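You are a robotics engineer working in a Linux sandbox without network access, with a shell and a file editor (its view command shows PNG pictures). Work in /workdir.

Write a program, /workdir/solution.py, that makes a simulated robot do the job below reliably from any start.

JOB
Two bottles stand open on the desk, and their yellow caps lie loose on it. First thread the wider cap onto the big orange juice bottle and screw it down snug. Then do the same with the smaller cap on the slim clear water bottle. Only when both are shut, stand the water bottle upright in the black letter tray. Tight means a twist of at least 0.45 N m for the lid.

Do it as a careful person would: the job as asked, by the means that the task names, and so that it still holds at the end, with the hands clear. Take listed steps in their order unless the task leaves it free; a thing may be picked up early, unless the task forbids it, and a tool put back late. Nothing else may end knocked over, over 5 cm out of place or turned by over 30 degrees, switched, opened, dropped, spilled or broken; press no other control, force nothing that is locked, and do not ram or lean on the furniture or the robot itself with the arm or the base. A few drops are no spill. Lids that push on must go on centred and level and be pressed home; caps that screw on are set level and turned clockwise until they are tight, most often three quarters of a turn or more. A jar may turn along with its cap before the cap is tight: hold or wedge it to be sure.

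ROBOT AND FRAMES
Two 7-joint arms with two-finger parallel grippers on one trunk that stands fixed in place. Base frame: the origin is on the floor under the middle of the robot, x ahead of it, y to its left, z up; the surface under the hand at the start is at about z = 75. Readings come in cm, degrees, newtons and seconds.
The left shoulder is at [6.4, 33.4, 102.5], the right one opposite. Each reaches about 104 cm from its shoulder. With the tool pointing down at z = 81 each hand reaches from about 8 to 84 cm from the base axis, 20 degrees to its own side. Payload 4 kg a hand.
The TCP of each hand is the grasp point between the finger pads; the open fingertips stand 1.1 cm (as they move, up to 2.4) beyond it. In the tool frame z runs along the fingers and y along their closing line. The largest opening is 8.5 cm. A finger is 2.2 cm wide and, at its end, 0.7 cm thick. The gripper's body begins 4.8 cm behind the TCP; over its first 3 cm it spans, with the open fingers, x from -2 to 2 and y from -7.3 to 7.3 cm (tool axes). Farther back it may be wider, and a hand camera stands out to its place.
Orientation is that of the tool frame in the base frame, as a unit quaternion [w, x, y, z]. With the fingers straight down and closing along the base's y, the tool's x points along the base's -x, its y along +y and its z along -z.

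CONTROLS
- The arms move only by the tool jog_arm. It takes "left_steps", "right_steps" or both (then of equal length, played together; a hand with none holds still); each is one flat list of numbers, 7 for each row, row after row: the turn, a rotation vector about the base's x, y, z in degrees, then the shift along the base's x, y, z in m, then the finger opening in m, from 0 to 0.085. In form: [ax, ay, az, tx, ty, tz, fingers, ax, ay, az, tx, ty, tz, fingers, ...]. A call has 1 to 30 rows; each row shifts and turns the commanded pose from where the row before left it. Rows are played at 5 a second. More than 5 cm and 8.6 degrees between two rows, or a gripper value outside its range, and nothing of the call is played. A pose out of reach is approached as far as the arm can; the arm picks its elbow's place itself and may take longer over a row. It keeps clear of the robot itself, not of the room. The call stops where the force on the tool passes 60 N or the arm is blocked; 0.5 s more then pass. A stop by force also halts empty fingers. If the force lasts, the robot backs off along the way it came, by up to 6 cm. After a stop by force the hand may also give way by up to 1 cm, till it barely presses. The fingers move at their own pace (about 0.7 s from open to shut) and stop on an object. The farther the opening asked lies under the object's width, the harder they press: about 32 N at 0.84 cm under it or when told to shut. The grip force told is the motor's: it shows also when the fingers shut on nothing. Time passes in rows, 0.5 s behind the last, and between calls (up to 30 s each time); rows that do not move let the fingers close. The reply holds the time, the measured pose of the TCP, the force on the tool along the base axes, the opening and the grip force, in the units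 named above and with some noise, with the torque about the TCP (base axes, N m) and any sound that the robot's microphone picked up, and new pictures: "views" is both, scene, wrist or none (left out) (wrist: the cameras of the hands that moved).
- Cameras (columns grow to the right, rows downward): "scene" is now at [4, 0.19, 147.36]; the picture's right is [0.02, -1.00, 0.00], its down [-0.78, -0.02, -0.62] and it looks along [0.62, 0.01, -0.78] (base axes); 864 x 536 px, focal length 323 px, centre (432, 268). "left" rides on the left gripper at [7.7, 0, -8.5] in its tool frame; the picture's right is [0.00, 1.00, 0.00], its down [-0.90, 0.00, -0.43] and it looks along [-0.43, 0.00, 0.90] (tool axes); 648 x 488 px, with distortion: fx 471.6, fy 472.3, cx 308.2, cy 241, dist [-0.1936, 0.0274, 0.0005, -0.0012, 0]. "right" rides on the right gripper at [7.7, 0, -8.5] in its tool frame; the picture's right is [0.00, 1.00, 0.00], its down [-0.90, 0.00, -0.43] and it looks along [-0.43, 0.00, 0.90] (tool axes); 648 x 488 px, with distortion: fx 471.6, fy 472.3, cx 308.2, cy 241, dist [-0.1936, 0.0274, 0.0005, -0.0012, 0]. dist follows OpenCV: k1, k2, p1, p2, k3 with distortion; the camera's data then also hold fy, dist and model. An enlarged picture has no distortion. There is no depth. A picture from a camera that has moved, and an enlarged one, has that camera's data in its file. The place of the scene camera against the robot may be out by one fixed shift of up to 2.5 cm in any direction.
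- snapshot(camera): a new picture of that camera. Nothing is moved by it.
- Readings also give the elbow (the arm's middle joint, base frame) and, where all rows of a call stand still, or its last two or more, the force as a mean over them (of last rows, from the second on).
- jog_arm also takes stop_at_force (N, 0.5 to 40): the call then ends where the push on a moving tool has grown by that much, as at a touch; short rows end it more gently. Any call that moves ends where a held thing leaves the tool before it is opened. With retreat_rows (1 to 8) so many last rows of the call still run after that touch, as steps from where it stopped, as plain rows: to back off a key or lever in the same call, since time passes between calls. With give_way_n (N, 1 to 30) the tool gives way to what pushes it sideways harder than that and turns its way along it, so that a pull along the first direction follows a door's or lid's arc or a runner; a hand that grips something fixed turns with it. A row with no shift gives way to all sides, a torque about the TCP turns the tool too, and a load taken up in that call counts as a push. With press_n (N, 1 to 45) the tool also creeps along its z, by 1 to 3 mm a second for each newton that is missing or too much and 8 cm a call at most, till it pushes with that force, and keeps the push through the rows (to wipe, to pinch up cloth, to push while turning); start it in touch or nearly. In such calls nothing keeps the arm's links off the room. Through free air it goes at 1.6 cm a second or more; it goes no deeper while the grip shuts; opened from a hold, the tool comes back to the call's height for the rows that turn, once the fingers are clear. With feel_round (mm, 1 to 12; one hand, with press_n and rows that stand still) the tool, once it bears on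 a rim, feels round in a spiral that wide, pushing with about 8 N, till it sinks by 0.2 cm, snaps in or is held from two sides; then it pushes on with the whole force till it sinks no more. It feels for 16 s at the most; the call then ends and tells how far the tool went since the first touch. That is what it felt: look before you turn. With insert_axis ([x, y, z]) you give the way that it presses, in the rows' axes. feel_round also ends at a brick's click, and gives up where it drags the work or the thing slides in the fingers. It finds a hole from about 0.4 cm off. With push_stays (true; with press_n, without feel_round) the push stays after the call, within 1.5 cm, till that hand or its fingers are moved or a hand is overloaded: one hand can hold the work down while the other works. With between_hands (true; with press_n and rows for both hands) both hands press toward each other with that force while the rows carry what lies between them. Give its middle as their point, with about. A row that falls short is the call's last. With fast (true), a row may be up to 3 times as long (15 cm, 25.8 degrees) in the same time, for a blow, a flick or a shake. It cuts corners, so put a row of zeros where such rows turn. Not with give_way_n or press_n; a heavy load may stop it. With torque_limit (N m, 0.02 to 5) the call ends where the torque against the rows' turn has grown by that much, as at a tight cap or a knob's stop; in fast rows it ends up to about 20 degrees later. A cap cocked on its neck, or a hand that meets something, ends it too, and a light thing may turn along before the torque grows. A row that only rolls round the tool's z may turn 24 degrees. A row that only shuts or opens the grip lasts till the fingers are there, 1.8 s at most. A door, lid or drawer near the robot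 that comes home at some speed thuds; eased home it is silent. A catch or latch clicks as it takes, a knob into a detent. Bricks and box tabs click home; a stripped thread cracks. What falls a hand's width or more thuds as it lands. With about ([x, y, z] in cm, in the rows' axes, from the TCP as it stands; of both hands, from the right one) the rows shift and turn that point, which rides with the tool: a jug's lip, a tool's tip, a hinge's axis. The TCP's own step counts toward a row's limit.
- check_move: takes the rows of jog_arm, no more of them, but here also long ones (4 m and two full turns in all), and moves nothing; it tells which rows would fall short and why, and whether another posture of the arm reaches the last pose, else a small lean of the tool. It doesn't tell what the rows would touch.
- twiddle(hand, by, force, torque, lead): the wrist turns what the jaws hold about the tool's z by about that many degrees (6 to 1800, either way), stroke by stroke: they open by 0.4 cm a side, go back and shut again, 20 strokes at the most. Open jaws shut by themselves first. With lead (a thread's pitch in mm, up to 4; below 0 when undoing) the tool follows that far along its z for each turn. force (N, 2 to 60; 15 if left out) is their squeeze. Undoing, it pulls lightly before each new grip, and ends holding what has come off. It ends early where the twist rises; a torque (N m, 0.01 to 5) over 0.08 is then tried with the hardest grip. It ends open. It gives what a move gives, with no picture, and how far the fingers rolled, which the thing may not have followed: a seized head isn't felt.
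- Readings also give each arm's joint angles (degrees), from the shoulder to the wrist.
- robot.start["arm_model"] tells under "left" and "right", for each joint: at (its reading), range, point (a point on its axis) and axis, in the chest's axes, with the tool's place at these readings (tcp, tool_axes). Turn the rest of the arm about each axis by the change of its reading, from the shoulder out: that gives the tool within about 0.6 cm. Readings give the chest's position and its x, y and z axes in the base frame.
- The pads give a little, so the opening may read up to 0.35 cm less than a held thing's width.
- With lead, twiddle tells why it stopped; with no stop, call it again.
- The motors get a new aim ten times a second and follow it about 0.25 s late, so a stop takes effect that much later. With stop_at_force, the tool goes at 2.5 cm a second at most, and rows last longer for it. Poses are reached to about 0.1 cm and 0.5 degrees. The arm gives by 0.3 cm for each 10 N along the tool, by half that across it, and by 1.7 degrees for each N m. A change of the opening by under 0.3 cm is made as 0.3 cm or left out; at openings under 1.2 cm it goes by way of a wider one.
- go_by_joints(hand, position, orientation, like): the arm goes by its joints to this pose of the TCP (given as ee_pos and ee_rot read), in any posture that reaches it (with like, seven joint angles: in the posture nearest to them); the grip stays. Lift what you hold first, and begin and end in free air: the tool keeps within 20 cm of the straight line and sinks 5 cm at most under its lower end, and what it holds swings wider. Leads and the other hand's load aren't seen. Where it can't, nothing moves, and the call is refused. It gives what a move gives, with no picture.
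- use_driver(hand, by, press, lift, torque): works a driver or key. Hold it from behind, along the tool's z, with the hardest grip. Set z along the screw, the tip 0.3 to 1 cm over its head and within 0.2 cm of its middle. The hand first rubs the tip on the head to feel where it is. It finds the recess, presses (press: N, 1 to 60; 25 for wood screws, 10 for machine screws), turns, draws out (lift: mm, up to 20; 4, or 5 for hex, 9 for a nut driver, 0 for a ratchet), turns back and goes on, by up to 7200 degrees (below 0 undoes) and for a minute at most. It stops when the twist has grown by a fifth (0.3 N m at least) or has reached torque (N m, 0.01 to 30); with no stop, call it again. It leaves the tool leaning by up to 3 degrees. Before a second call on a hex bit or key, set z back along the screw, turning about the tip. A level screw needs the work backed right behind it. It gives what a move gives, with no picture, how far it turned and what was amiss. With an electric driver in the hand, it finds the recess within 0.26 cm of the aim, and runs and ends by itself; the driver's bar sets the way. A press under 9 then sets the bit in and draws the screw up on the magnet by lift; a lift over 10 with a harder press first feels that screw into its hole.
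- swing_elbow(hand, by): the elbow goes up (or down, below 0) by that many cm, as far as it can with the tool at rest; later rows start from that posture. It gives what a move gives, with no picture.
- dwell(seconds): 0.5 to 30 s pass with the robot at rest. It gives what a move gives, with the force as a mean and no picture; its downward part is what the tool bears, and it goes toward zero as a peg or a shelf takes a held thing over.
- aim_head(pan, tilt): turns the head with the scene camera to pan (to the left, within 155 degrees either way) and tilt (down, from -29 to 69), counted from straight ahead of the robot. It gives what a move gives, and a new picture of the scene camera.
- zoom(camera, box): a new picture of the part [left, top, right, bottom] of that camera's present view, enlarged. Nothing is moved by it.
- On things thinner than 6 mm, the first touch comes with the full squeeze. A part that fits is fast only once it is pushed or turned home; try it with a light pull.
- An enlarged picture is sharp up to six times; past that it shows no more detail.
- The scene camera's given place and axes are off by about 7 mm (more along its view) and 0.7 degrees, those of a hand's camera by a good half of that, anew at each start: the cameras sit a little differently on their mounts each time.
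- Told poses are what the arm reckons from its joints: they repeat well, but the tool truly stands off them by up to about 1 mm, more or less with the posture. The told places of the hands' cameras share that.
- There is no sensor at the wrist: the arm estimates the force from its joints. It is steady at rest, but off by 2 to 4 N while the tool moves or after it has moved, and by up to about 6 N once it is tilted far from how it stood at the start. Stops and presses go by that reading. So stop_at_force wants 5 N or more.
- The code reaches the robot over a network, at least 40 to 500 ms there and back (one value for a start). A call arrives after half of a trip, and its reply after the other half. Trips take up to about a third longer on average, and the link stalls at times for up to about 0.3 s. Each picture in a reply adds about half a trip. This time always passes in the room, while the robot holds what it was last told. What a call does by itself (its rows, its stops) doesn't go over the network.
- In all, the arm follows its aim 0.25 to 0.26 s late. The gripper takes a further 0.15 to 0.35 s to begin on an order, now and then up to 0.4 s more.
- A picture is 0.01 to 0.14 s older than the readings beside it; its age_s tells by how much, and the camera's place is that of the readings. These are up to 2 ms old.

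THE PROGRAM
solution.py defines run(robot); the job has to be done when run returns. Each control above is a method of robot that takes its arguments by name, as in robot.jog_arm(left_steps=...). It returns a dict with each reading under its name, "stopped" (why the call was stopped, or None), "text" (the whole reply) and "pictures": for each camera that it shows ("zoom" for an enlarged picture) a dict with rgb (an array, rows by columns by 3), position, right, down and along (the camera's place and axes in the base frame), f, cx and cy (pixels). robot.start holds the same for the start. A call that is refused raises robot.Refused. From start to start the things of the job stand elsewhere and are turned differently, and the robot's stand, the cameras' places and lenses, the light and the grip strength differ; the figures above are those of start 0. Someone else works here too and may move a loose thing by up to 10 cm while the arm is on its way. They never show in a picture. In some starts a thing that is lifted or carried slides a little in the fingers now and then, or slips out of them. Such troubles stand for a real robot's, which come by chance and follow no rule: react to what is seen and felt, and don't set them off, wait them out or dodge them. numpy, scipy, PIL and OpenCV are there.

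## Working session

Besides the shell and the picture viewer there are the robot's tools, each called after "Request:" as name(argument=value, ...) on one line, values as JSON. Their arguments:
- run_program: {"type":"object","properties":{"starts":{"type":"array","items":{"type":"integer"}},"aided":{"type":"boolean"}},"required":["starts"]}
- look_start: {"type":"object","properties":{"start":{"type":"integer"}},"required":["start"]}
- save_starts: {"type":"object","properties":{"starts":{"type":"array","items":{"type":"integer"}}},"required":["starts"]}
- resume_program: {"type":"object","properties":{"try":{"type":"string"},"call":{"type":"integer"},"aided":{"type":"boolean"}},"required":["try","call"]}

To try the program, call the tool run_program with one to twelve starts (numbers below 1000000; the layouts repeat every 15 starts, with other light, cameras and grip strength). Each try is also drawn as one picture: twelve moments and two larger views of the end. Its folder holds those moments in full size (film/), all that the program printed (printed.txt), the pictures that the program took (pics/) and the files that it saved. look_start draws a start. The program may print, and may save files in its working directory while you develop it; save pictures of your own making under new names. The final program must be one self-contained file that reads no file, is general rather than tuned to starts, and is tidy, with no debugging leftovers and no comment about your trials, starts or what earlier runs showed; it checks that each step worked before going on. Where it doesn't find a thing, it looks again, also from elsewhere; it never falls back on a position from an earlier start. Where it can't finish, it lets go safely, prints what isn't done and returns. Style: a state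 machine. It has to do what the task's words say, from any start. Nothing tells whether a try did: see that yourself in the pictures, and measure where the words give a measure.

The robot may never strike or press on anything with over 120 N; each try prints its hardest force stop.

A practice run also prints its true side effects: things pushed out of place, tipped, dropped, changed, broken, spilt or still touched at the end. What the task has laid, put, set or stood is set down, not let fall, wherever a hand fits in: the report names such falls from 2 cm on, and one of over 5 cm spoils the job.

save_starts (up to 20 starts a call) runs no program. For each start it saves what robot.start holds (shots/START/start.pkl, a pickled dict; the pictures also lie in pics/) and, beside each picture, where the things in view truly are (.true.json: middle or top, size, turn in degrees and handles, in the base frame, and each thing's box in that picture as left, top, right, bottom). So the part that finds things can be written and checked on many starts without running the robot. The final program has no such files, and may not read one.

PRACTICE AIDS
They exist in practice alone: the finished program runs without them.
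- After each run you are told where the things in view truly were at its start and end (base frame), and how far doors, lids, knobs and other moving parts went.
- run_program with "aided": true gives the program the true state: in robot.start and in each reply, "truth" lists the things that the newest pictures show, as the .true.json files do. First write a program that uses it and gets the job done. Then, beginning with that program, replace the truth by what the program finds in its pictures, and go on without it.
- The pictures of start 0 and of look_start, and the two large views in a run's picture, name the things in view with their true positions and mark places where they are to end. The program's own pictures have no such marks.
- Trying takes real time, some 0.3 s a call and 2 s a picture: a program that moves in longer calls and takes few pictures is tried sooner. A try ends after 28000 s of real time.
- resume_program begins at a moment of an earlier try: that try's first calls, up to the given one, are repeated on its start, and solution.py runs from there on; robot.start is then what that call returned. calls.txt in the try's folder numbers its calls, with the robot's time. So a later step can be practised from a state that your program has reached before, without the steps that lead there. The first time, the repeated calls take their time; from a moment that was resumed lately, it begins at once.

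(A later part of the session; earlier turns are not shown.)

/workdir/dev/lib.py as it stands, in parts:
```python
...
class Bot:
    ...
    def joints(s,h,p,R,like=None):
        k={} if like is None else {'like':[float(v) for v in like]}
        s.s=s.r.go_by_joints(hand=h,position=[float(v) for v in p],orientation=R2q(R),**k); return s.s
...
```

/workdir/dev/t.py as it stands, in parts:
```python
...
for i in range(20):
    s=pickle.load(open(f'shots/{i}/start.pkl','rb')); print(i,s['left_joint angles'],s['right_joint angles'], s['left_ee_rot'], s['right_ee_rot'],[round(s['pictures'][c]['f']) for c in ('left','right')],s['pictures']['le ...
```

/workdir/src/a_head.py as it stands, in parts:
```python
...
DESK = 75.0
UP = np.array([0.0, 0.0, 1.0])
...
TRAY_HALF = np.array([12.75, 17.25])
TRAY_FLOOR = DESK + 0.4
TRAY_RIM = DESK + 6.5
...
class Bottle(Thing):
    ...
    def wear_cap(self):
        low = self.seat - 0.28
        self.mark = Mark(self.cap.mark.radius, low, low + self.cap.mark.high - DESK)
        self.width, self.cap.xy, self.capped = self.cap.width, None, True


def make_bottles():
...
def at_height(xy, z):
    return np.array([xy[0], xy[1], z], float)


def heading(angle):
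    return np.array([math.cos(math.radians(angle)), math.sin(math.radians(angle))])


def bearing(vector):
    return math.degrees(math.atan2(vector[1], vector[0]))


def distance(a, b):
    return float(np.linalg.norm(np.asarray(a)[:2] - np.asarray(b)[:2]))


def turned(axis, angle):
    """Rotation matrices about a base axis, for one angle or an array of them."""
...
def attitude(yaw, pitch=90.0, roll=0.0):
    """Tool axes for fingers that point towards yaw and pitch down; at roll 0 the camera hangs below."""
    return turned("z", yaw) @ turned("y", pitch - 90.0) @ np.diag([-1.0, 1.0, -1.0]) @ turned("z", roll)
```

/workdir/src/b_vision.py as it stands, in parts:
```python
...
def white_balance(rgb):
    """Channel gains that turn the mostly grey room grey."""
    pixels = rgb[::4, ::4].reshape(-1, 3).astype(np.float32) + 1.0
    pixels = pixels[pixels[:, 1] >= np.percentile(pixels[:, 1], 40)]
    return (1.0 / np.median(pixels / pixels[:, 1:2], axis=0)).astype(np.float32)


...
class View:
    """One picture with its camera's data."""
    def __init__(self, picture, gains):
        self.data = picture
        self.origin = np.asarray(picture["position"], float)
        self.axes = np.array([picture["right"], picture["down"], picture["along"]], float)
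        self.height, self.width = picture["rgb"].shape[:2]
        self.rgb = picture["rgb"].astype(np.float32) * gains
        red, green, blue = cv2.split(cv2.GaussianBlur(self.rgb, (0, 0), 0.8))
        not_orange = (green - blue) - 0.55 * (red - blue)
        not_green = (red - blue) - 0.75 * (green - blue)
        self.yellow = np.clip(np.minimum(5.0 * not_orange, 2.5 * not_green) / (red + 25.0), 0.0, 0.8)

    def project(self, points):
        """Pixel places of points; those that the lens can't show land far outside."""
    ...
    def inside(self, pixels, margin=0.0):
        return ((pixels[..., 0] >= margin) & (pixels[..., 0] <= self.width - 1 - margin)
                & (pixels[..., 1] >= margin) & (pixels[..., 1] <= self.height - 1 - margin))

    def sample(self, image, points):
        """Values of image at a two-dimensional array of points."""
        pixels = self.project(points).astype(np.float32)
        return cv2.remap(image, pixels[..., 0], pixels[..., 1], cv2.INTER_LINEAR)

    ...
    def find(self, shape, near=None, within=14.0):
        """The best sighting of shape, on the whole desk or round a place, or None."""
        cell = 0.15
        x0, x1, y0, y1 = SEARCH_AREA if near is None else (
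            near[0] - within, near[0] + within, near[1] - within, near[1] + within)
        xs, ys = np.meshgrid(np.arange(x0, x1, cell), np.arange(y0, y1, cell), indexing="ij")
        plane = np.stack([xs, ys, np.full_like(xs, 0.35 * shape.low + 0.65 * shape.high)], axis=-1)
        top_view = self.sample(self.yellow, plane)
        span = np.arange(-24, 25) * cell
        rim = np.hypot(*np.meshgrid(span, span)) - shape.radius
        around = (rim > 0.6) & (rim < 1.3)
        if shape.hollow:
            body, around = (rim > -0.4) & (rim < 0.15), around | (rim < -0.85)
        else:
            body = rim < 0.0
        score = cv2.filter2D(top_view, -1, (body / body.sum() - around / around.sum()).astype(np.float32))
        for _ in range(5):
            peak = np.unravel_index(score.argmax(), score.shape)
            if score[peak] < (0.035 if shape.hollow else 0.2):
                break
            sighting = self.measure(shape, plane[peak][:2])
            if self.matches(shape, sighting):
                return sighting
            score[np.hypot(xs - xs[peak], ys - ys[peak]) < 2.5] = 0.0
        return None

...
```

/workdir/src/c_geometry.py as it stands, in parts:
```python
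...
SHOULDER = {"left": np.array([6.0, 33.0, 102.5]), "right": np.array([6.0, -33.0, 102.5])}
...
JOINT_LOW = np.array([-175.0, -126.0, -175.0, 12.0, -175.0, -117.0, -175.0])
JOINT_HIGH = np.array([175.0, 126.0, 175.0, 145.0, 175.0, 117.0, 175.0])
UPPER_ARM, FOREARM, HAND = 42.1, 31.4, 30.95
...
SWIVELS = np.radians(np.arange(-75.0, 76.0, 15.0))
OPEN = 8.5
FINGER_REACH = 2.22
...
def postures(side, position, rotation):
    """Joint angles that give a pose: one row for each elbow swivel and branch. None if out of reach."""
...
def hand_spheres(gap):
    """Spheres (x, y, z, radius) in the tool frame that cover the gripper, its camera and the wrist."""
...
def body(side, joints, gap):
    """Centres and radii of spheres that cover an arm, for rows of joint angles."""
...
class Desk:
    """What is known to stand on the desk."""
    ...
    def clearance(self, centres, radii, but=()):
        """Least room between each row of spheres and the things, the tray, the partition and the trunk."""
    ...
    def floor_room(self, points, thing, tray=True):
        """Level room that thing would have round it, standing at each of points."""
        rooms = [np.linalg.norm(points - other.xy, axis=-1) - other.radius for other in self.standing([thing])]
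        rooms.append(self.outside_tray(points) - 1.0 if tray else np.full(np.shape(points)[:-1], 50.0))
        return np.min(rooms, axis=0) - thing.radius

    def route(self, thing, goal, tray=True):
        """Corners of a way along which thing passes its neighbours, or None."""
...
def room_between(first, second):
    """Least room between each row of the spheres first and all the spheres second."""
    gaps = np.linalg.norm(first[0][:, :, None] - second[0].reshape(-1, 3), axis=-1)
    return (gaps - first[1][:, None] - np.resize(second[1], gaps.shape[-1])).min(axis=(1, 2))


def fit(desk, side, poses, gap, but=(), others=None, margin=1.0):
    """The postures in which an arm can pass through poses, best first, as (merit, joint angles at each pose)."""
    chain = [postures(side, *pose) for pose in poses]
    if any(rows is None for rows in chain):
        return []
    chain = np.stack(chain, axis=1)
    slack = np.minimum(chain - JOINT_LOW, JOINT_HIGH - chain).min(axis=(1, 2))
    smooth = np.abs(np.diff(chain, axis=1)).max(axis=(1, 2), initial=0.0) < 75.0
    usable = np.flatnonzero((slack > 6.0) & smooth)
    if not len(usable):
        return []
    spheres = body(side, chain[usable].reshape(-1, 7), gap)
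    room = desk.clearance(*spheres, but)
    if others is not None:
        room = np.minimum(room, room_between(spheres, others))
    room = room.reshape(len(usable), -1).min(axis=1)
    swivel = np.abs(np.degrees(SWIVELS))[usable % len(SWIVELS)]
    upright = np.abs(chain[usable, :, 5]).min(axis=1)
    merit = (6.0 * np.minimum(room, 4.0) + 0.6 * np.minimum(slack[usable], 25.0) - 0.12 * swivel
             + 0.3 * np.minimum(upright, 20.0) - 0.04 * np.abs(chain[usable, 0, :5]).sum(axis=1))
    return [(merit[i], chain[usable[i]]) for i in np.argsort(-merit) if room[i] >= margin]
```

```bash
cd /workdir && python3 - <<'E'
s=open('src/b_vision.py').read()
s=s.replace('shape','mark').replace('picture["rgb"].mark[:2]','picture["rgb"].shape[:2]').replace('.remark(','.reshape(').replace('score.mark','score.shape')
s=s.rstrip('\n')+'''

    def find_tray(self):
        """Middle and turn of the dark rectangle on the light desk, or None."""
        xs, ys = np.meshgrid(np.arange(0.0, 105.0), np.arange(-80.0, 85.0), indexing="ij")
        plane = np.stack([xs, ys, np.full_like(xs, (TRAY_FLOOR + TRAY_RIM) / 2.0)], axis=-1)
        light, shown = self.sample(self.rgb.mean(axis=2), plane), self.inside(self.project(plane))
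        dark = np.where(shown, np.clip(3.0 - 4.5 * light / np.percentile(light[shown], 70), 0.0, 1.0), 0.3)
        span = np.arange(-28.0, 29.0)
        offsets = np.stack(np.meshgrid(span, span, indexing="ij"), axis=-1)
        best = (0.45, None)
        for yaw in range(0, 180, 5):
            beyond = (np.abs(offsets @ turned("z", yaw)[:2, :2]) - TRAY_HALF).max(axis=-1)
            inner, around = (beyond < 0.5) * (1.0 + (beyond > -4.0)), (beyond > 1.5) & (beyond < 5.5)
            score = cv2.filter2D(dark, -1, inner / inner.sum() - around / around.sum()) * ((xs > 24) & (xs < 82))
            peak = np.unravel_index(score.argmax(), score.shape)
            if score[peak] > best[0]:
                best = (score[peak], (plane[peak][:2], float(yaw)))
        return best[1]


'''
open('src/b_vision.py','w').write(s)
E
grep -n "mark" src/b_vision.py | head -50
cat > dev/tv.py <<'E'
import sys,pickle,json,time,numpy as np
exec(open('src/a_head.py').read()+open('src/b_vision.py').read())
np.set_printoptions(precision=2,suppress=True)
J,W=make_bottles()
for i in range(20):
    s=pickle.load(open(f'shots/{i}/start.pkl','rb')); T={}
    for j in (i,i%15,i%15+15):
      if j<20:
        for c in ('scene','left','right'):
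            for t in json.load(open(f'shots/{j}/pics/000_{c}.true.json'))['things']:
                if 'centre' in t: T[t['size'][0]]=np.array(t['centre'][:2])
                else: T['tray']=t
    T.setdefault(4.1,np.array([37,-29.]))
    for c in ('scene',):
        p=s['pictures'][c]; v=View(p,white_balance(p['rgb'])); o=f'{i:2d} {c[0]}'
        for k,sh in ((8.2,J.mark),(6.4,W.mark),(4.1,J.cap.mark),(3.2,W.cap.mark)):
            r=v.find(sh); vis=v.inside(v.project(at_height(T[k],sh.high)[None]),15)[0]
            o+=' | '+((' MISS' if vis else ' -').ljust(22) if r is None else '%5.1f %5.1f r%.2f s%.2f'%(*(r.xy-T[k]),r.radius,r.support))
        t0=time.time(); t=v.find_tray(); 
        print(o, t and (t[0]-T['tray']['top'][:2], (t[1]-T['tray']['yaw']+90)%180-90), round(time.time()-t0,2))
E
python3 dev/tv.py
```

```text
56:    def measure(self, mark, xy, reach=0.7):
61:        xy, radius, support = np.array(xy, float), mark.radius, 0.0
62:        pixel = np.linalg.norm(self.origin - at_height(xy, mark.high)) / self.data["f"]
69:            points[..., 2] = np.where(near_side, mark.low, mark.high)[:, None]
87:    def find(self, mark, near=None, within=14.0):
88:        """The best sighting of mark, on the whole desk or round a place, or None."""
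93:        plane = np.stack([xs, ys, np.full_like(xs, 0.35 * mark.low + 0.65 * mark.high)], axis=-1)
96:        rim = np.hypot(*np.meshgrid(span, span)) - mark.radius
98:        if mark.hollow:
105:            if score[peak] < (0.035 if mark.hollow else 0.2):
107:            sighting = self.measure(mark, plane[peak][:2])
108:            if self.matches(mark, sighting):
113:    def matches(self, mark, sighting):
114:        """Whether a fitted outline has the size of mark, and is hollow or filled like it."""
115:        if sighting.support < (0.4 if mark.hollow else 0.6) or abs(sighting.radius / mark.radius - 1.0) > 0.125:
117:        span = np.linspace(-0.4, 0.4, 7) * mark.radius
118:        middle = np.stack(np.meshgrid(sighting.xy[0] + span, sighting.xy[1] + span, [mark.high]), axis=-1)[:, :, 0]
119:        return (np.percentile(self.sample(self.yellow, middle), 30) < 0.25) == mark.hollow
 0 s |  MISS                  |  MISS                  |   1.2  -1.3 r1.75 s1.00 |   1.2  -0.9 r1.36 s1.00 (array([1.8, 0.1]), 4.0) 0.06
 1 s |  24.2  26.5 r1.95 s0.62 | -21.8 -26.1 r1.37 s0.51 |  MISS                  |   1.1   0.2 r1.39 s1.00 (array([1.1, 0.1]), -1.0) 0.06
 2 s |  -1.5  -0.5 r2.10 s0.68 |  -1.7  -0.3 r1.55 s0.61 |  -1.6  -0.8 r1.89 s1.00 |  -1.8  -0.6 r1.44 s1.00 (array([-0.9,  0. ]), 0.0) 0.06
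 3 s |  MISS                  | -15.3 -61.5 r1.36 s0.56 |   0.9   0.9 r1.80 s1.00 |   0.6   1.1 r1.38 s1.00 (array([0.8, 2.1]), 0.0) 0.06
 4 s |  MISS                  |  20.0 -63.6 r1.70 s0.46 |  -0.1   0.1 r1.73 s1.00 |  -0.2   0.2 r1.33 s1.00 (array([-0.8,  0.2]), -3.0) 0.06
 5 s |   1.9   0.8 r2.07 s0.69 |  MISS                  |   1.9   0.9 r1.83 s0.99 |   1.7   1.0 r1.41 s1.00 (array([3. , 1.7]), -4.0) 0.06
 6 s |   1.5  -1.5 r2.11 s0.88 |  MISS                  |   1.0  -1.5 r1.95 s1.00 |   0.8  -0.9 r1.47 s1.00 (array([-0.8, -2.4]), -2.0) 0.06
 7 s |  -1.2   0.8 r2.13 s0.72 |  -1.4   0.7 r1.69 s0.47 |  -1.0   1.7 r1.80 s1.00 |  -0.8   1.2 r1.40 s1.00 (array([-1.3, -0.5]), -2.0) 0.06
 8 s |   2.1   0.9 r2.10 s0.72 |   1.8   1.3 r1.67 s0.89 |   1.7   1.1 r1.89 s1.00 |   1.7   1.3 r1.45 s1.00 (array([-0.1,  2.5]), 1.0) 0.06
 9 s |   2.1  -0.2 r2.07 s0.56 |  -6.5 -70.8 r1.69 s0.50 |   1.7  -0.1 r1.86 s1.00 |   1.6   0.2 r1.40 s1.00 (array([-0.4,  1.7]), 2.0) 0.07
10 s |   0.8   0.1 r2.14 s0.42 |  38.8 -68.4 r1.66 s0.50 |   0.6   0.0 r1.85 s1.00 |   0.6   0.3 r1.43 s1.00 (array([-1.2,  1.5]), -5.0) 0.06
11 s |  MISS                  |   6.9 -32.6 r1.71 s0.42 |   1.3   0.9 r1.82 s1.00 |   1.3   1.0 r1.36 s0.99 (array([-0.4,  2. ]), 3.0) 0.06
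12 s |   1.8  -0.9 r2.14 s0.64 |  MISS                  |   1.5  -0.7 r1.85 s1.00 |   1.3  -0.4 r1.43 s1.00 (array([-0.3, -0.4]), 1.0) 0.06
13 s |  MISS                  | -13.9 -77.7 r1.68 s0.50 |  -0.6  -2.1 r1.85 s1.00 |  -0.6  -1.7 r1.43 s1.00 (array([ 0.7, -0.3]), 2.0) 0.06
14 s |  MISS                  |  MISS                  |  -0.0   0.3 r1.84 s1.00 |  -0.1   0.1 r1.40 s1.00 (array([-2. ,  0.2]), 0.0) 0.06
15 s | -15.2  43.3 r1.78 s0.42 |  MISS                  |   1.4  -1.7 r1.85 s1.00 |   1.5  -0.9 r1.39 s1.00 (array([2.8, 0.1]), 4.0) 0.06
16 s |  23.8  25.9 r1.79 s0.60 |  MISS                  |  MISS                  |   0.7  -0.9 r1.44 s1.00 (array([ 0.1, -0.9]), 4.0) 0.06
17 s |   2.0  -1.8 r2.16 s0.86 |   2.5  -1.4 r1.65 s0.92 |   1.5  -2.4 r1.91 s1.00 |   1.4  -1.5 r1.45 s1.00 (array([ 2.1, -1. ]), 0.0) 0.06
18 s |   1.4  -1.7 r2.17 s0.69 |  MISS                  |   0.7  -1.2 r1.89 s1.00 |   0.5  -0.7 r1.43 s1.00 (array([1.8, 2.1]), 0.0) 0.06
19 s |   0.7   0.6 r2.06 s0.69 |  MISS                  |   0.5   0.6 r1.85 s1.00 |   0.3   0.7 r1.41 s1.00 (array([0.2, 1.2]), -3.0) 0.06
```

```bash
cd /workdir && python3 - <<'E'
s=open('src/c_geometry.py').read()
i=s.index('def fit(')
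s=s[:i]+'''def fit(desk, side, poses, gap, but=(), others=None, rolling=False):
    """The postures in which an arm can pass through poses, best first, as (merit, joint angles at each pose).

    With rolling, the last joint is left out of account: the hand finds its own way round.
    """
    chain = [postures(side, *pose) for pose in poses]
    if any(rows is None for rows in chain):
        return []
    chain = np.stack(chain, axis=1)
    checked = chain * np.append(np.ones(6), not rolling)
    slack = np.minimum(checked - JOINT_LOW, JOINT_HIGH - checked).min(axis=(1, 2))
    smooth = np.abs(np.diff(checked, axis=1)).max(axis=(1, 2), initial=0.0) < 75.0
    usable = np.flatnonzero((slack > 6.0) & smooth)
    if not len(usable):
        return []
    spheres = body(side, chain[usable].reshape(-1, 7), gap)
    room = desk.clearance(*spheres, but)
    if others is not None:
        room = np.minimum(room, room_between(spheres, others))
    room = room.reshape(len(usable), -1).min(axis=1)
    swivel = np.abs(np.degrees(SWIVELS))[usable % len(SWIVELS)]
    wrist_bend = np.abs(chain[usable, :, 5]).min(axis=1)
    merit = (6.0 * np.minimum(room, 4.0) + 0.6 * np.minimum(slack[usable], 25.0) - 0.12 * swivel
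             + 0.3 * np.minimum(wrist_bend, 20.0) - 0.04 * np.abs(chain[usable, 0, :5]).sum(axis=1))
    return [(merit[i], chain[usable[i]]) for i in np.argsort(-merit) if room[i] >= 1.0]


# ---------------------------------------------------------------- planning

TRAVEL_HEIGHT = DESK + 36.0
PASSING_HEIGHT = DESK + 28.5
HOLD_PITCH = 12.0


@dataclass
class Plan:
    """A way for one arm: it starts in free air at pose, in the posture joints[0]."""
    merit: float
    side: str
    pose: tuple
    joints: np.ndarray
    yaw: float = 0.0


def best_first(plans):
    return sorted(plans, key=lambda plan: -plan.merit)


def plans_through(desk, side, poses, gap, yaw=0.0, bonus=0.0, **limits):
    return [Plan(merit + bonus, side, poses[0], joints, yaw) for merit, joints in fit(desk, side, poses, gap, **limits)]


def along(corners, rotation):
    """Poses every few centimetres along straight lines between corners."""
    legs = [np.linspace(a, b, 2 + int(np.linalg.norm(b - a) / 7.0))[1:] for a, b in zip(corners, corners[1:])]
    return [(point, rotation) for point in np.concatenate([corners[:1]] + legs)]


def hover(side, xy, rotation, height=TRAVEL_HEIGHT):
    """A place in free air over xy, drawn towards the shoulder as far as the arm's reach needs."""
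    point = at_height(xy, height)
    wrist = point - HAND * rotation[:, 2] - SHOULDER[side]
    excess = np.hypot(*wrist[:2]) - math.sqrt(69.0 ** 2 - wrist[2] ** 2)
    point[:2] -= max(excess, 0.0) * heading(bearing(wrist))
    return point


def grip_point(thing, xy, rotation):
    """Where the TCP stands when the fingertips take thing at xy from above."""
    fingers = rotation[:, 2]
    return at_height(xy, thing.grip_height + 0.7 + 0.9 * np.hypot(*fingers[:2])) - (FINGER_REACH - 0.7) * fingers


def opening_for(thing):
    return OPEN if isinstance(thing, Bottle) else thing.width + 2.2


def park_plans(desk, side):
    outward = math.copysign(1.0, SHOULDER[side][1])
    pose = (np.array([30.0, 58.0 * outward, TRAVEL_HEIGHT + 5.0]), attitude(45.0 * outward))
    return plans_through(desk, side, [pose], OPEN)


def look_plans(desk, side, xy, height=TRAVEL_HEIGHT):
    """Ways to show the hand's camera the place xy from above."""
    yaw = bearing(xy - SHOULDER[side][:2])
    pitch, back = (90.0, 4.0) if distance(xy, SHOULDER[side]) < 60.0 else (65.0, 10.0)
    rotation = attitude(yaw, pitch)
    return plans_through(desk, side, [(hover(side, xy - back * heading(yaw), rotation, height), rotation)], OPEN)


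def carry_plans(desk, thing, way, lift):
    """Ways for either hand to take thing from above and carry it, raised by lift, along the corners of way."""
    plans = []
    pitches = (90.0, 65.0, 45.0) if isinstance(thing, Bottle) else (90.0, 72.0, 55.0)
    for side, pitch, turn in itertools.product(SHOULDER, pitches, range(-150, 181, 30)):
        yaw = bearing(way[0] - SHOULDER[side][:2]) + turn
        rotation = attitude(yaw, pitch)
        points = [grip_point(thing, xy, rotation) for xy in way]
        start, end = points[0], points[-1]
        corners = ([hover(side, start, rotation), at_height(start, PASSING_HEIGHT), start]
                   + [point + lift * UP for point in points]
                   + [end, at_height(end, PASSING_HEIGHT), hover(side, end, rotation)])
        if abs(turn) <= 90 or distance(corners[0], start) < 3.0:
            plans += plans_through(desk, side, along(corners, rotation), opening_for(thing), but=[thing],
                                   bonus=0.15 * pitch - 0.03 * abs(turn))[:3]
    return best_first(plans)


def hold_poses(bottle, xy, yaw):
    """The steadying hand's way in: from free air, by a pose to look from, down round the neck to the shoulder."""
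    steep, level, ahead = attitude(yaw, 50.0), attitude(yaw, HOLD_PITCH), heading(yaw)
    return [(hover("left", xy - 12.0 * ahead, steep), steep), (at_height(xy - 6.0 * ahead, DESK + 28.0), steep),
            (at_height(xy - 4.0 * ahead, DESK + 25.0), level), (at_height(xy, bottle.hold_height + 2.5), level),
            (at_height(xy, bottle.hold_height), level)]


def hold_plans(desk, bottle, xy):
    plans = []
    for yaw in range(-180, 180, 12):
        poses = hold_poses(bottle, xy, yaw)
        halfway = ((poses[1][0] + poses[2][0]) / 2.0, attitude(yaw, 30.0))
        plans += plans_through(desk, "left", poses[:2] + [halfway] + poses[2:], OPEN, yaw, but=[bottle])[:2]
    return best_first(plans)


def holder_spheres(joints):
    """The steadying arm without its fingers, which are meant to be close to the other hand."""
    centres, radii = body("left", joints, OPEN)
    apart = np.append(hand_spheres(OPEN)[:, 2] < -8.0, np.full(7, True))
    return centres[:, apart], radii[apart]


def rolled(position, yaw):
    return [(position, attitude(yaw + turn)) for turn in range(0, 360, 60)]


def capper_plans(desk, bottle, xy, holder):
    """Ways for the right hand to come over the neck and to turn there, with the other arm's spheres at holder."""
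    yaw = bearing(xy - SHOULDER["right"][:2]) + 90.0
    rotation = attitude(yaw)
    poses = ([(hover("right", xy, rotation), rotation), (at_height(xy, PASSING_HEIGHT), rotation)]
             + rolled(at_height(xy, bottle.seat + 2.2), yaw))
    return plans_through(desk, "right", poses, bottle.cap.width, but=[bottle], others=holder, rolling=True)


def pick_yaws(desk, cap, cap_xy, neck_xy, holder):
    """Turns of the upright right hand, best first, at which it can fetch cap from cap_xy past the other arm."""
    over = at_height(cap_xy, PASSING_HEIGHT)
    limits = dict(but=[cap], others=holder, rolling=True)
    if not fit(desk, "right", rolled(over, 0.0), OPEN, **limits):
        return []
    found = []
    for yaw in range(0, 360, 20):
        rotation = attitude(yaw)
        corners = [at_height(neck_xy, PASSING_HEIGHT), over, grip_point(cap, cap_xy, rotation)]
        found += [(merit, yaw) for merit, _ in
                  fit(desk, "right", along(corners, rotation), opening_for(cap), **limits)[:1]]
    return [yaw for _, yaw in sorted(found, reverse=True)]


def stances(desk, bottle, xy):
    """The best few ways to steady bottle at xy that leave the right hand room to screw."""
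    if postures("right", at_height(xy, PASSING_HEIGHT + 1.0), attitude(0.0)) is None:
        return []
    found = []
    for plan in hold_plans(desk, bottle, xy)[:10]:
        cappers = capper_plans(desk, bottle, xy, holder_spheres(plan.joints[-1]))
        if cappers:
            plan.merit += cappers[0].merit
            found.append(plan)
    return best_first(found)


def free_spots(desk, thing, room):
    """Places well inside the desk where thing would have room round it, nearest first."""
    grid = np.stack(np.meshgrid(np.arange(36.0, 69.0, 3.0), np.arange(-48.0, 25.0, 3.0)), axis=-1).reshape(-1, 2)
    return sorted(grid[desk.floor_room(grid, thing) > room], key=lambda xy: distance(xy, thing.xy))


'''
open('src/c_geometry.py','w').write(s)
E
cat > dev/tp.py <<'E'
import sys,pickle,json,time,numpy as np
exec(open('src/a_head.py').read()+open('src/c_geometry.py').read())
np.set_printoptions(precision=0,suppress=True,linewidth=170)
def layout(i):
    T={}
    for j in (i,i%15,i%15+15):
      if j<20:
        for c in ('scene','left','right'):
            for t in json.load(open(f'shots/{j}/pics/000_{c}.true.json'))['things']:
                if 'centre' in t: T[t['size'][0]]=np.array(t['centre'][:2])
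                else: T['tray']=t
    T.setdefault(4.1,np.array([37,-29.]))
    J,W=make_bottles(); J.xy,W.xy,J.cap.xy,W.cap.xy=T[8.2],T[6.4],T[4.1],T[3.2]
    d=Desk([J,W,J.cap,W.cap]); d.tray_xy=np.array(T['tray']['top'][:2]); d.tray_yaw=T['tray']['yaw']
    return d,J,W
if __name__=='__main__':
  for i in range(15):
    d,J,W=layout(i)
    for b in (J,W):
        t0=time.time(); st=stances(d,b,b.xy); o=f'{i} {b.name[:5]} {b.xy} '
        if not st:
            for xy in free_spots(d,b,7.0):
                if distance(xy,SHOULDER['right'])>60: continue
                st=stances(d,b,xy); way=st and d.route(b,xy); cp=way and carry_plans(d,b,way,1.2)
                if cp: o+=f'MOVE {xy} via{len(way)} {cp[0].side} pitch {np.degrees(np.arcsin(-cp[0].pose[1][2,2])):.0f} {cp[0].joints[0]} '; b.xy=xy; break
        for k,p in enumerate(st[:5]):
            y=pick_yaws(d,b.cap,b.cap.xy,b.xy,holder_spheres(p.joints[-1]))
            if y: break
        if st: print(o,k,'yaw',p.yaw,'m %.0f/%.0f'%(p.merit,st[0].merit),p.joints[-1],'pick',len(y),'t%.1f'%(time.time()-t0))
        else: print(o,'NONE')
        b.wear_cap()
    way=d.route(W,d.tray_xy,False); cp=carry_plans(d,W,way,8.0)
    print('    stow',len(way),cp and (cp[0].side,round(np.degrees(np.arcsin(-cp[0].pose[1][2,2]))),cp[0].joints[0]))
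E
python3 dev/tp.py
```

```text
0 juice [ 66. -33.]  1 yaw -36 m 58/59 [ 46.  66. -16.  71. 152.  42.  34.] pick 15 t0.6
0 water [48. 10.]  0 yaw -96 m 54/54 [ -9.  53.   0. 104. -71.  85. -23.] pick 18 t0.3
    stow 2 ('left', 90, array([  28.,   23.,    0.,   66.,   -0.,   91., -150.]))
1 juice [ 27. -20.]  0 yaw -108 m 61/61 [  38.   52.   -0.  117. -108.   75.  -10.] pick 15 t0.3
1 water [49.  6.]  0 yaw -96 m 59/59 [ -4.  53.   0. 103. -76.  83. -23.] pick 18 t0.3
    stow 2 ('left', 90, array([  32.,   27.,    0.,   59.,    0.,   94., -150.]))
2 juice [ 46. -17.]  0 yaw -84 m 64/64 [  28.   53.    0.  111. -120.   70.  -14.] pick 8 t0.3
2 water [67. -1.] MOVE [57. -3.] via2 left pitch 65 [  22.   40.    0.   42.  -15.   78. -143.]  0 yaw -72 m 59/59 [  10.   51.   -0.  111. -113.   70.  -17.] pick 15 t0.4
    stow 2 ('left', 65, array([  27.,   28.,    0.,   64.,  -16.,   69., -139.]))
3 juice [ 59. -37.]  1 yaw -72 m 63/65 [  43.   65.    0.   71. -135.   42.  -30.] pick 5 t0.4
3 water [74.  5.] MOVE [57. -3.] via2 left pitch 65 [ 29.  41.   0.  41.  15.  78. 143.]  0 yaw -72 m 59/59 [  10.   51.   -0.  111. -113.   70.  -17.] pick 18 t0.4
    stow 2 ('left', 65, array([  27.,   28.,    0.,   64.,  -16.,   69., -139.]))
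4 juice [ 45. -42.]  4 yaw -48 m 60/66 [ 61.  62. -17.  83. 150.  51.  31.] pick 0 t1.2
4 water [36.  3.]  0 yaw -108 m 65/65 [  2.  50.   0. 118. -71.  82. -12.] pick 2 t0.3
    stow 2 ('left', 90, array([  45.,   15.,    0.,   78.,   -0.,   88., -150.]))
5 juice [ 48. -19.]  0 yaw -72 m 66/66 [  35.   52.   -0.  116. -141.   69.   -7.] pick 15 t0.4
5 water [69. 13.] MOVE [54.  3.] via2 left pitch 65 [ 25.  33.  -0.  54.  16.  73. 141.]  0 yaw -96 m 59/59 [ -0.  56.   0.  93. -79.  83. -31.] pick 18 t0.4
    stow 2 ('left', 65, array([  19.,   28.,    0.,   63.,  -24.,   82., -105.]))
6 juice [ 53. -26.]  0 yaw -84 m 68/68 [  33.   59.    0.   88. -119.   59.  -29.] pick 5 t0.3
6 water [63.  7.] MOVE [54.  3.] via2 left pitch 65 [  17.   28.   -0.   63.  -16.   69. -139.]  0 yaw -96 m 59/59 [ -0.  56.   0.  93. -79.  83. -31.] pick 17 t0.5
    stow 2 ('left', 65, array([  23.,   19.,    0.,   76.,  -17.,   65., -137.]))
7 juice [50.  2.]  0 yaw 36 m 46/46 [ 59.  61. -17.  89.  80.  99.  28.] pick 18 t0.3
7 water [61.  4.] MOVE [ 60. -12.] via2 left pitch 65 [ 36.  27.   0.  65.  16.  69. 139.]  0 yaw -108 m 56/56 [  8.  71. -16.  55. -65.  79. -58.] pick 17 t0.5
    stow 3 ('left', 65, array([  33.,   41.,   -0.,   41.,  -15.,   78., -143.]))
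8 juice [ 63. -27.]  0 yaw -24 m 63/63 [ 59.  62.  -0.  81. 133.  49.  27.] pick 15 t0.3
8 water [46.  6.]  0 yaw -96 m 60/60 [ -4.  51.   0. 109. -76.  82. -19.] pick 18 t0.3
    stow 2 ('left', 90, array([  34.,   23.,    0.,   65.,    0.,   91., -150.]))
9 juice [ 73. -31.] MOVE [ 66. -33.] via2 right pitch 65 [  -5.   35.   -0.   52.  -15.   74. -141.]  2 yaw -72 m 58/59 [  36.   68.    0.   63. -123.   43.  -41.] pick 18 t0.6
9 water [69. 10.] MOVE [54.  3.] via2 left pitch 65 [ 27.  35.   0.  51.  15.  74. 141.]  0 yaw -96 m 59/59 [ -0.  56.   0.  93. -79.  83. -31.] pick 15 t0.4
    stow 2 ('left', 65, array([  23.,   19.,    0.,   76.,  -17.,   65., -137.]))
10 juice [43. -7.]  0 yaw -108 m 66/66 [ 13.  56.  -0. 101. -81.  81. -24.] pick 18 t0.3
10 water [30.  8.]  4 yaw -132 m 56/59 [ -9.  54. -19. 106. -43.  82. -26.] pick 0 t0.8
    stow 2 ('left', 90, array([  -9.,   11.,  -67.,   89.,   10.,   87., -132.]))
11 juice [ 46. -35.]  4 yaw -48 m 55/60 [  46.   63.  -34.   96.  -22.  -62. -142.] pick 0 t0.9
11 water [48. -3.]  0 yaw -108 m 65/65 [  8.  56.   0.  92. -75.  85. -31.] pick 18 t0.3
    stow 2 ('left', 90, array([  41.,   34.,    0.,   47.,    0.,   99., -150.]))
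12 juice [ 50. -31.]  0 yaw -84 m 68/68 [  39.   59.    0.   88. -124.   57.  -27.] pick 15 t0.3
12 water [60. -6.]  2 yaw -96 m 58/59 [  8.  62.   0.  76. -84.  80. -43.] pick 18 t0.3
    stow 2 ('left', 65, array([  28.,   35.,   -0.,   52.,  -15.,   74., -141.]))
13 juice [78. -6.] MOVE [ 63. -15.] via2 left pitch 45 [ 39.  47.   0.  41.  32.  60. 131.]  0 yaw -72 m 63/63 [  22.   58.    0.   92. -121.   61.  -26.] pick 18 t0.4
13 water [67. 14.] MOVE [51. -3.] via2 left pitch 65 [ 25.  30.   0.  60.  16.  71. 140.]  0 yaw -108 m 61/61 [  8.  59.   0.  84. -75.  87. -36.] pick 18 t0.5
    stow 2 ('right', 65, array([  20.,   24.,   -0.,   69.,  -24.,   80., -103.]))
14 juice [ 61. -29.]  0 yaw -72 m 62/62 [  36.   62.    0.   79. -131.   49.  -29.] pick 18 t0.4
14 water [60. 12.] MOVE [54.  3.] via2 right pitch 65 [  33.   41.    0.   41.  -15.   78. -143.]  0 yaw -96 m 59/59 [ -0.  56.   0.  93. -79.  83. -31.] pick 18 t0.5
    stow 2 ('left', 65, array([  23.,   19.,    0.,   76.,  -17.,   65., -137.]))
```

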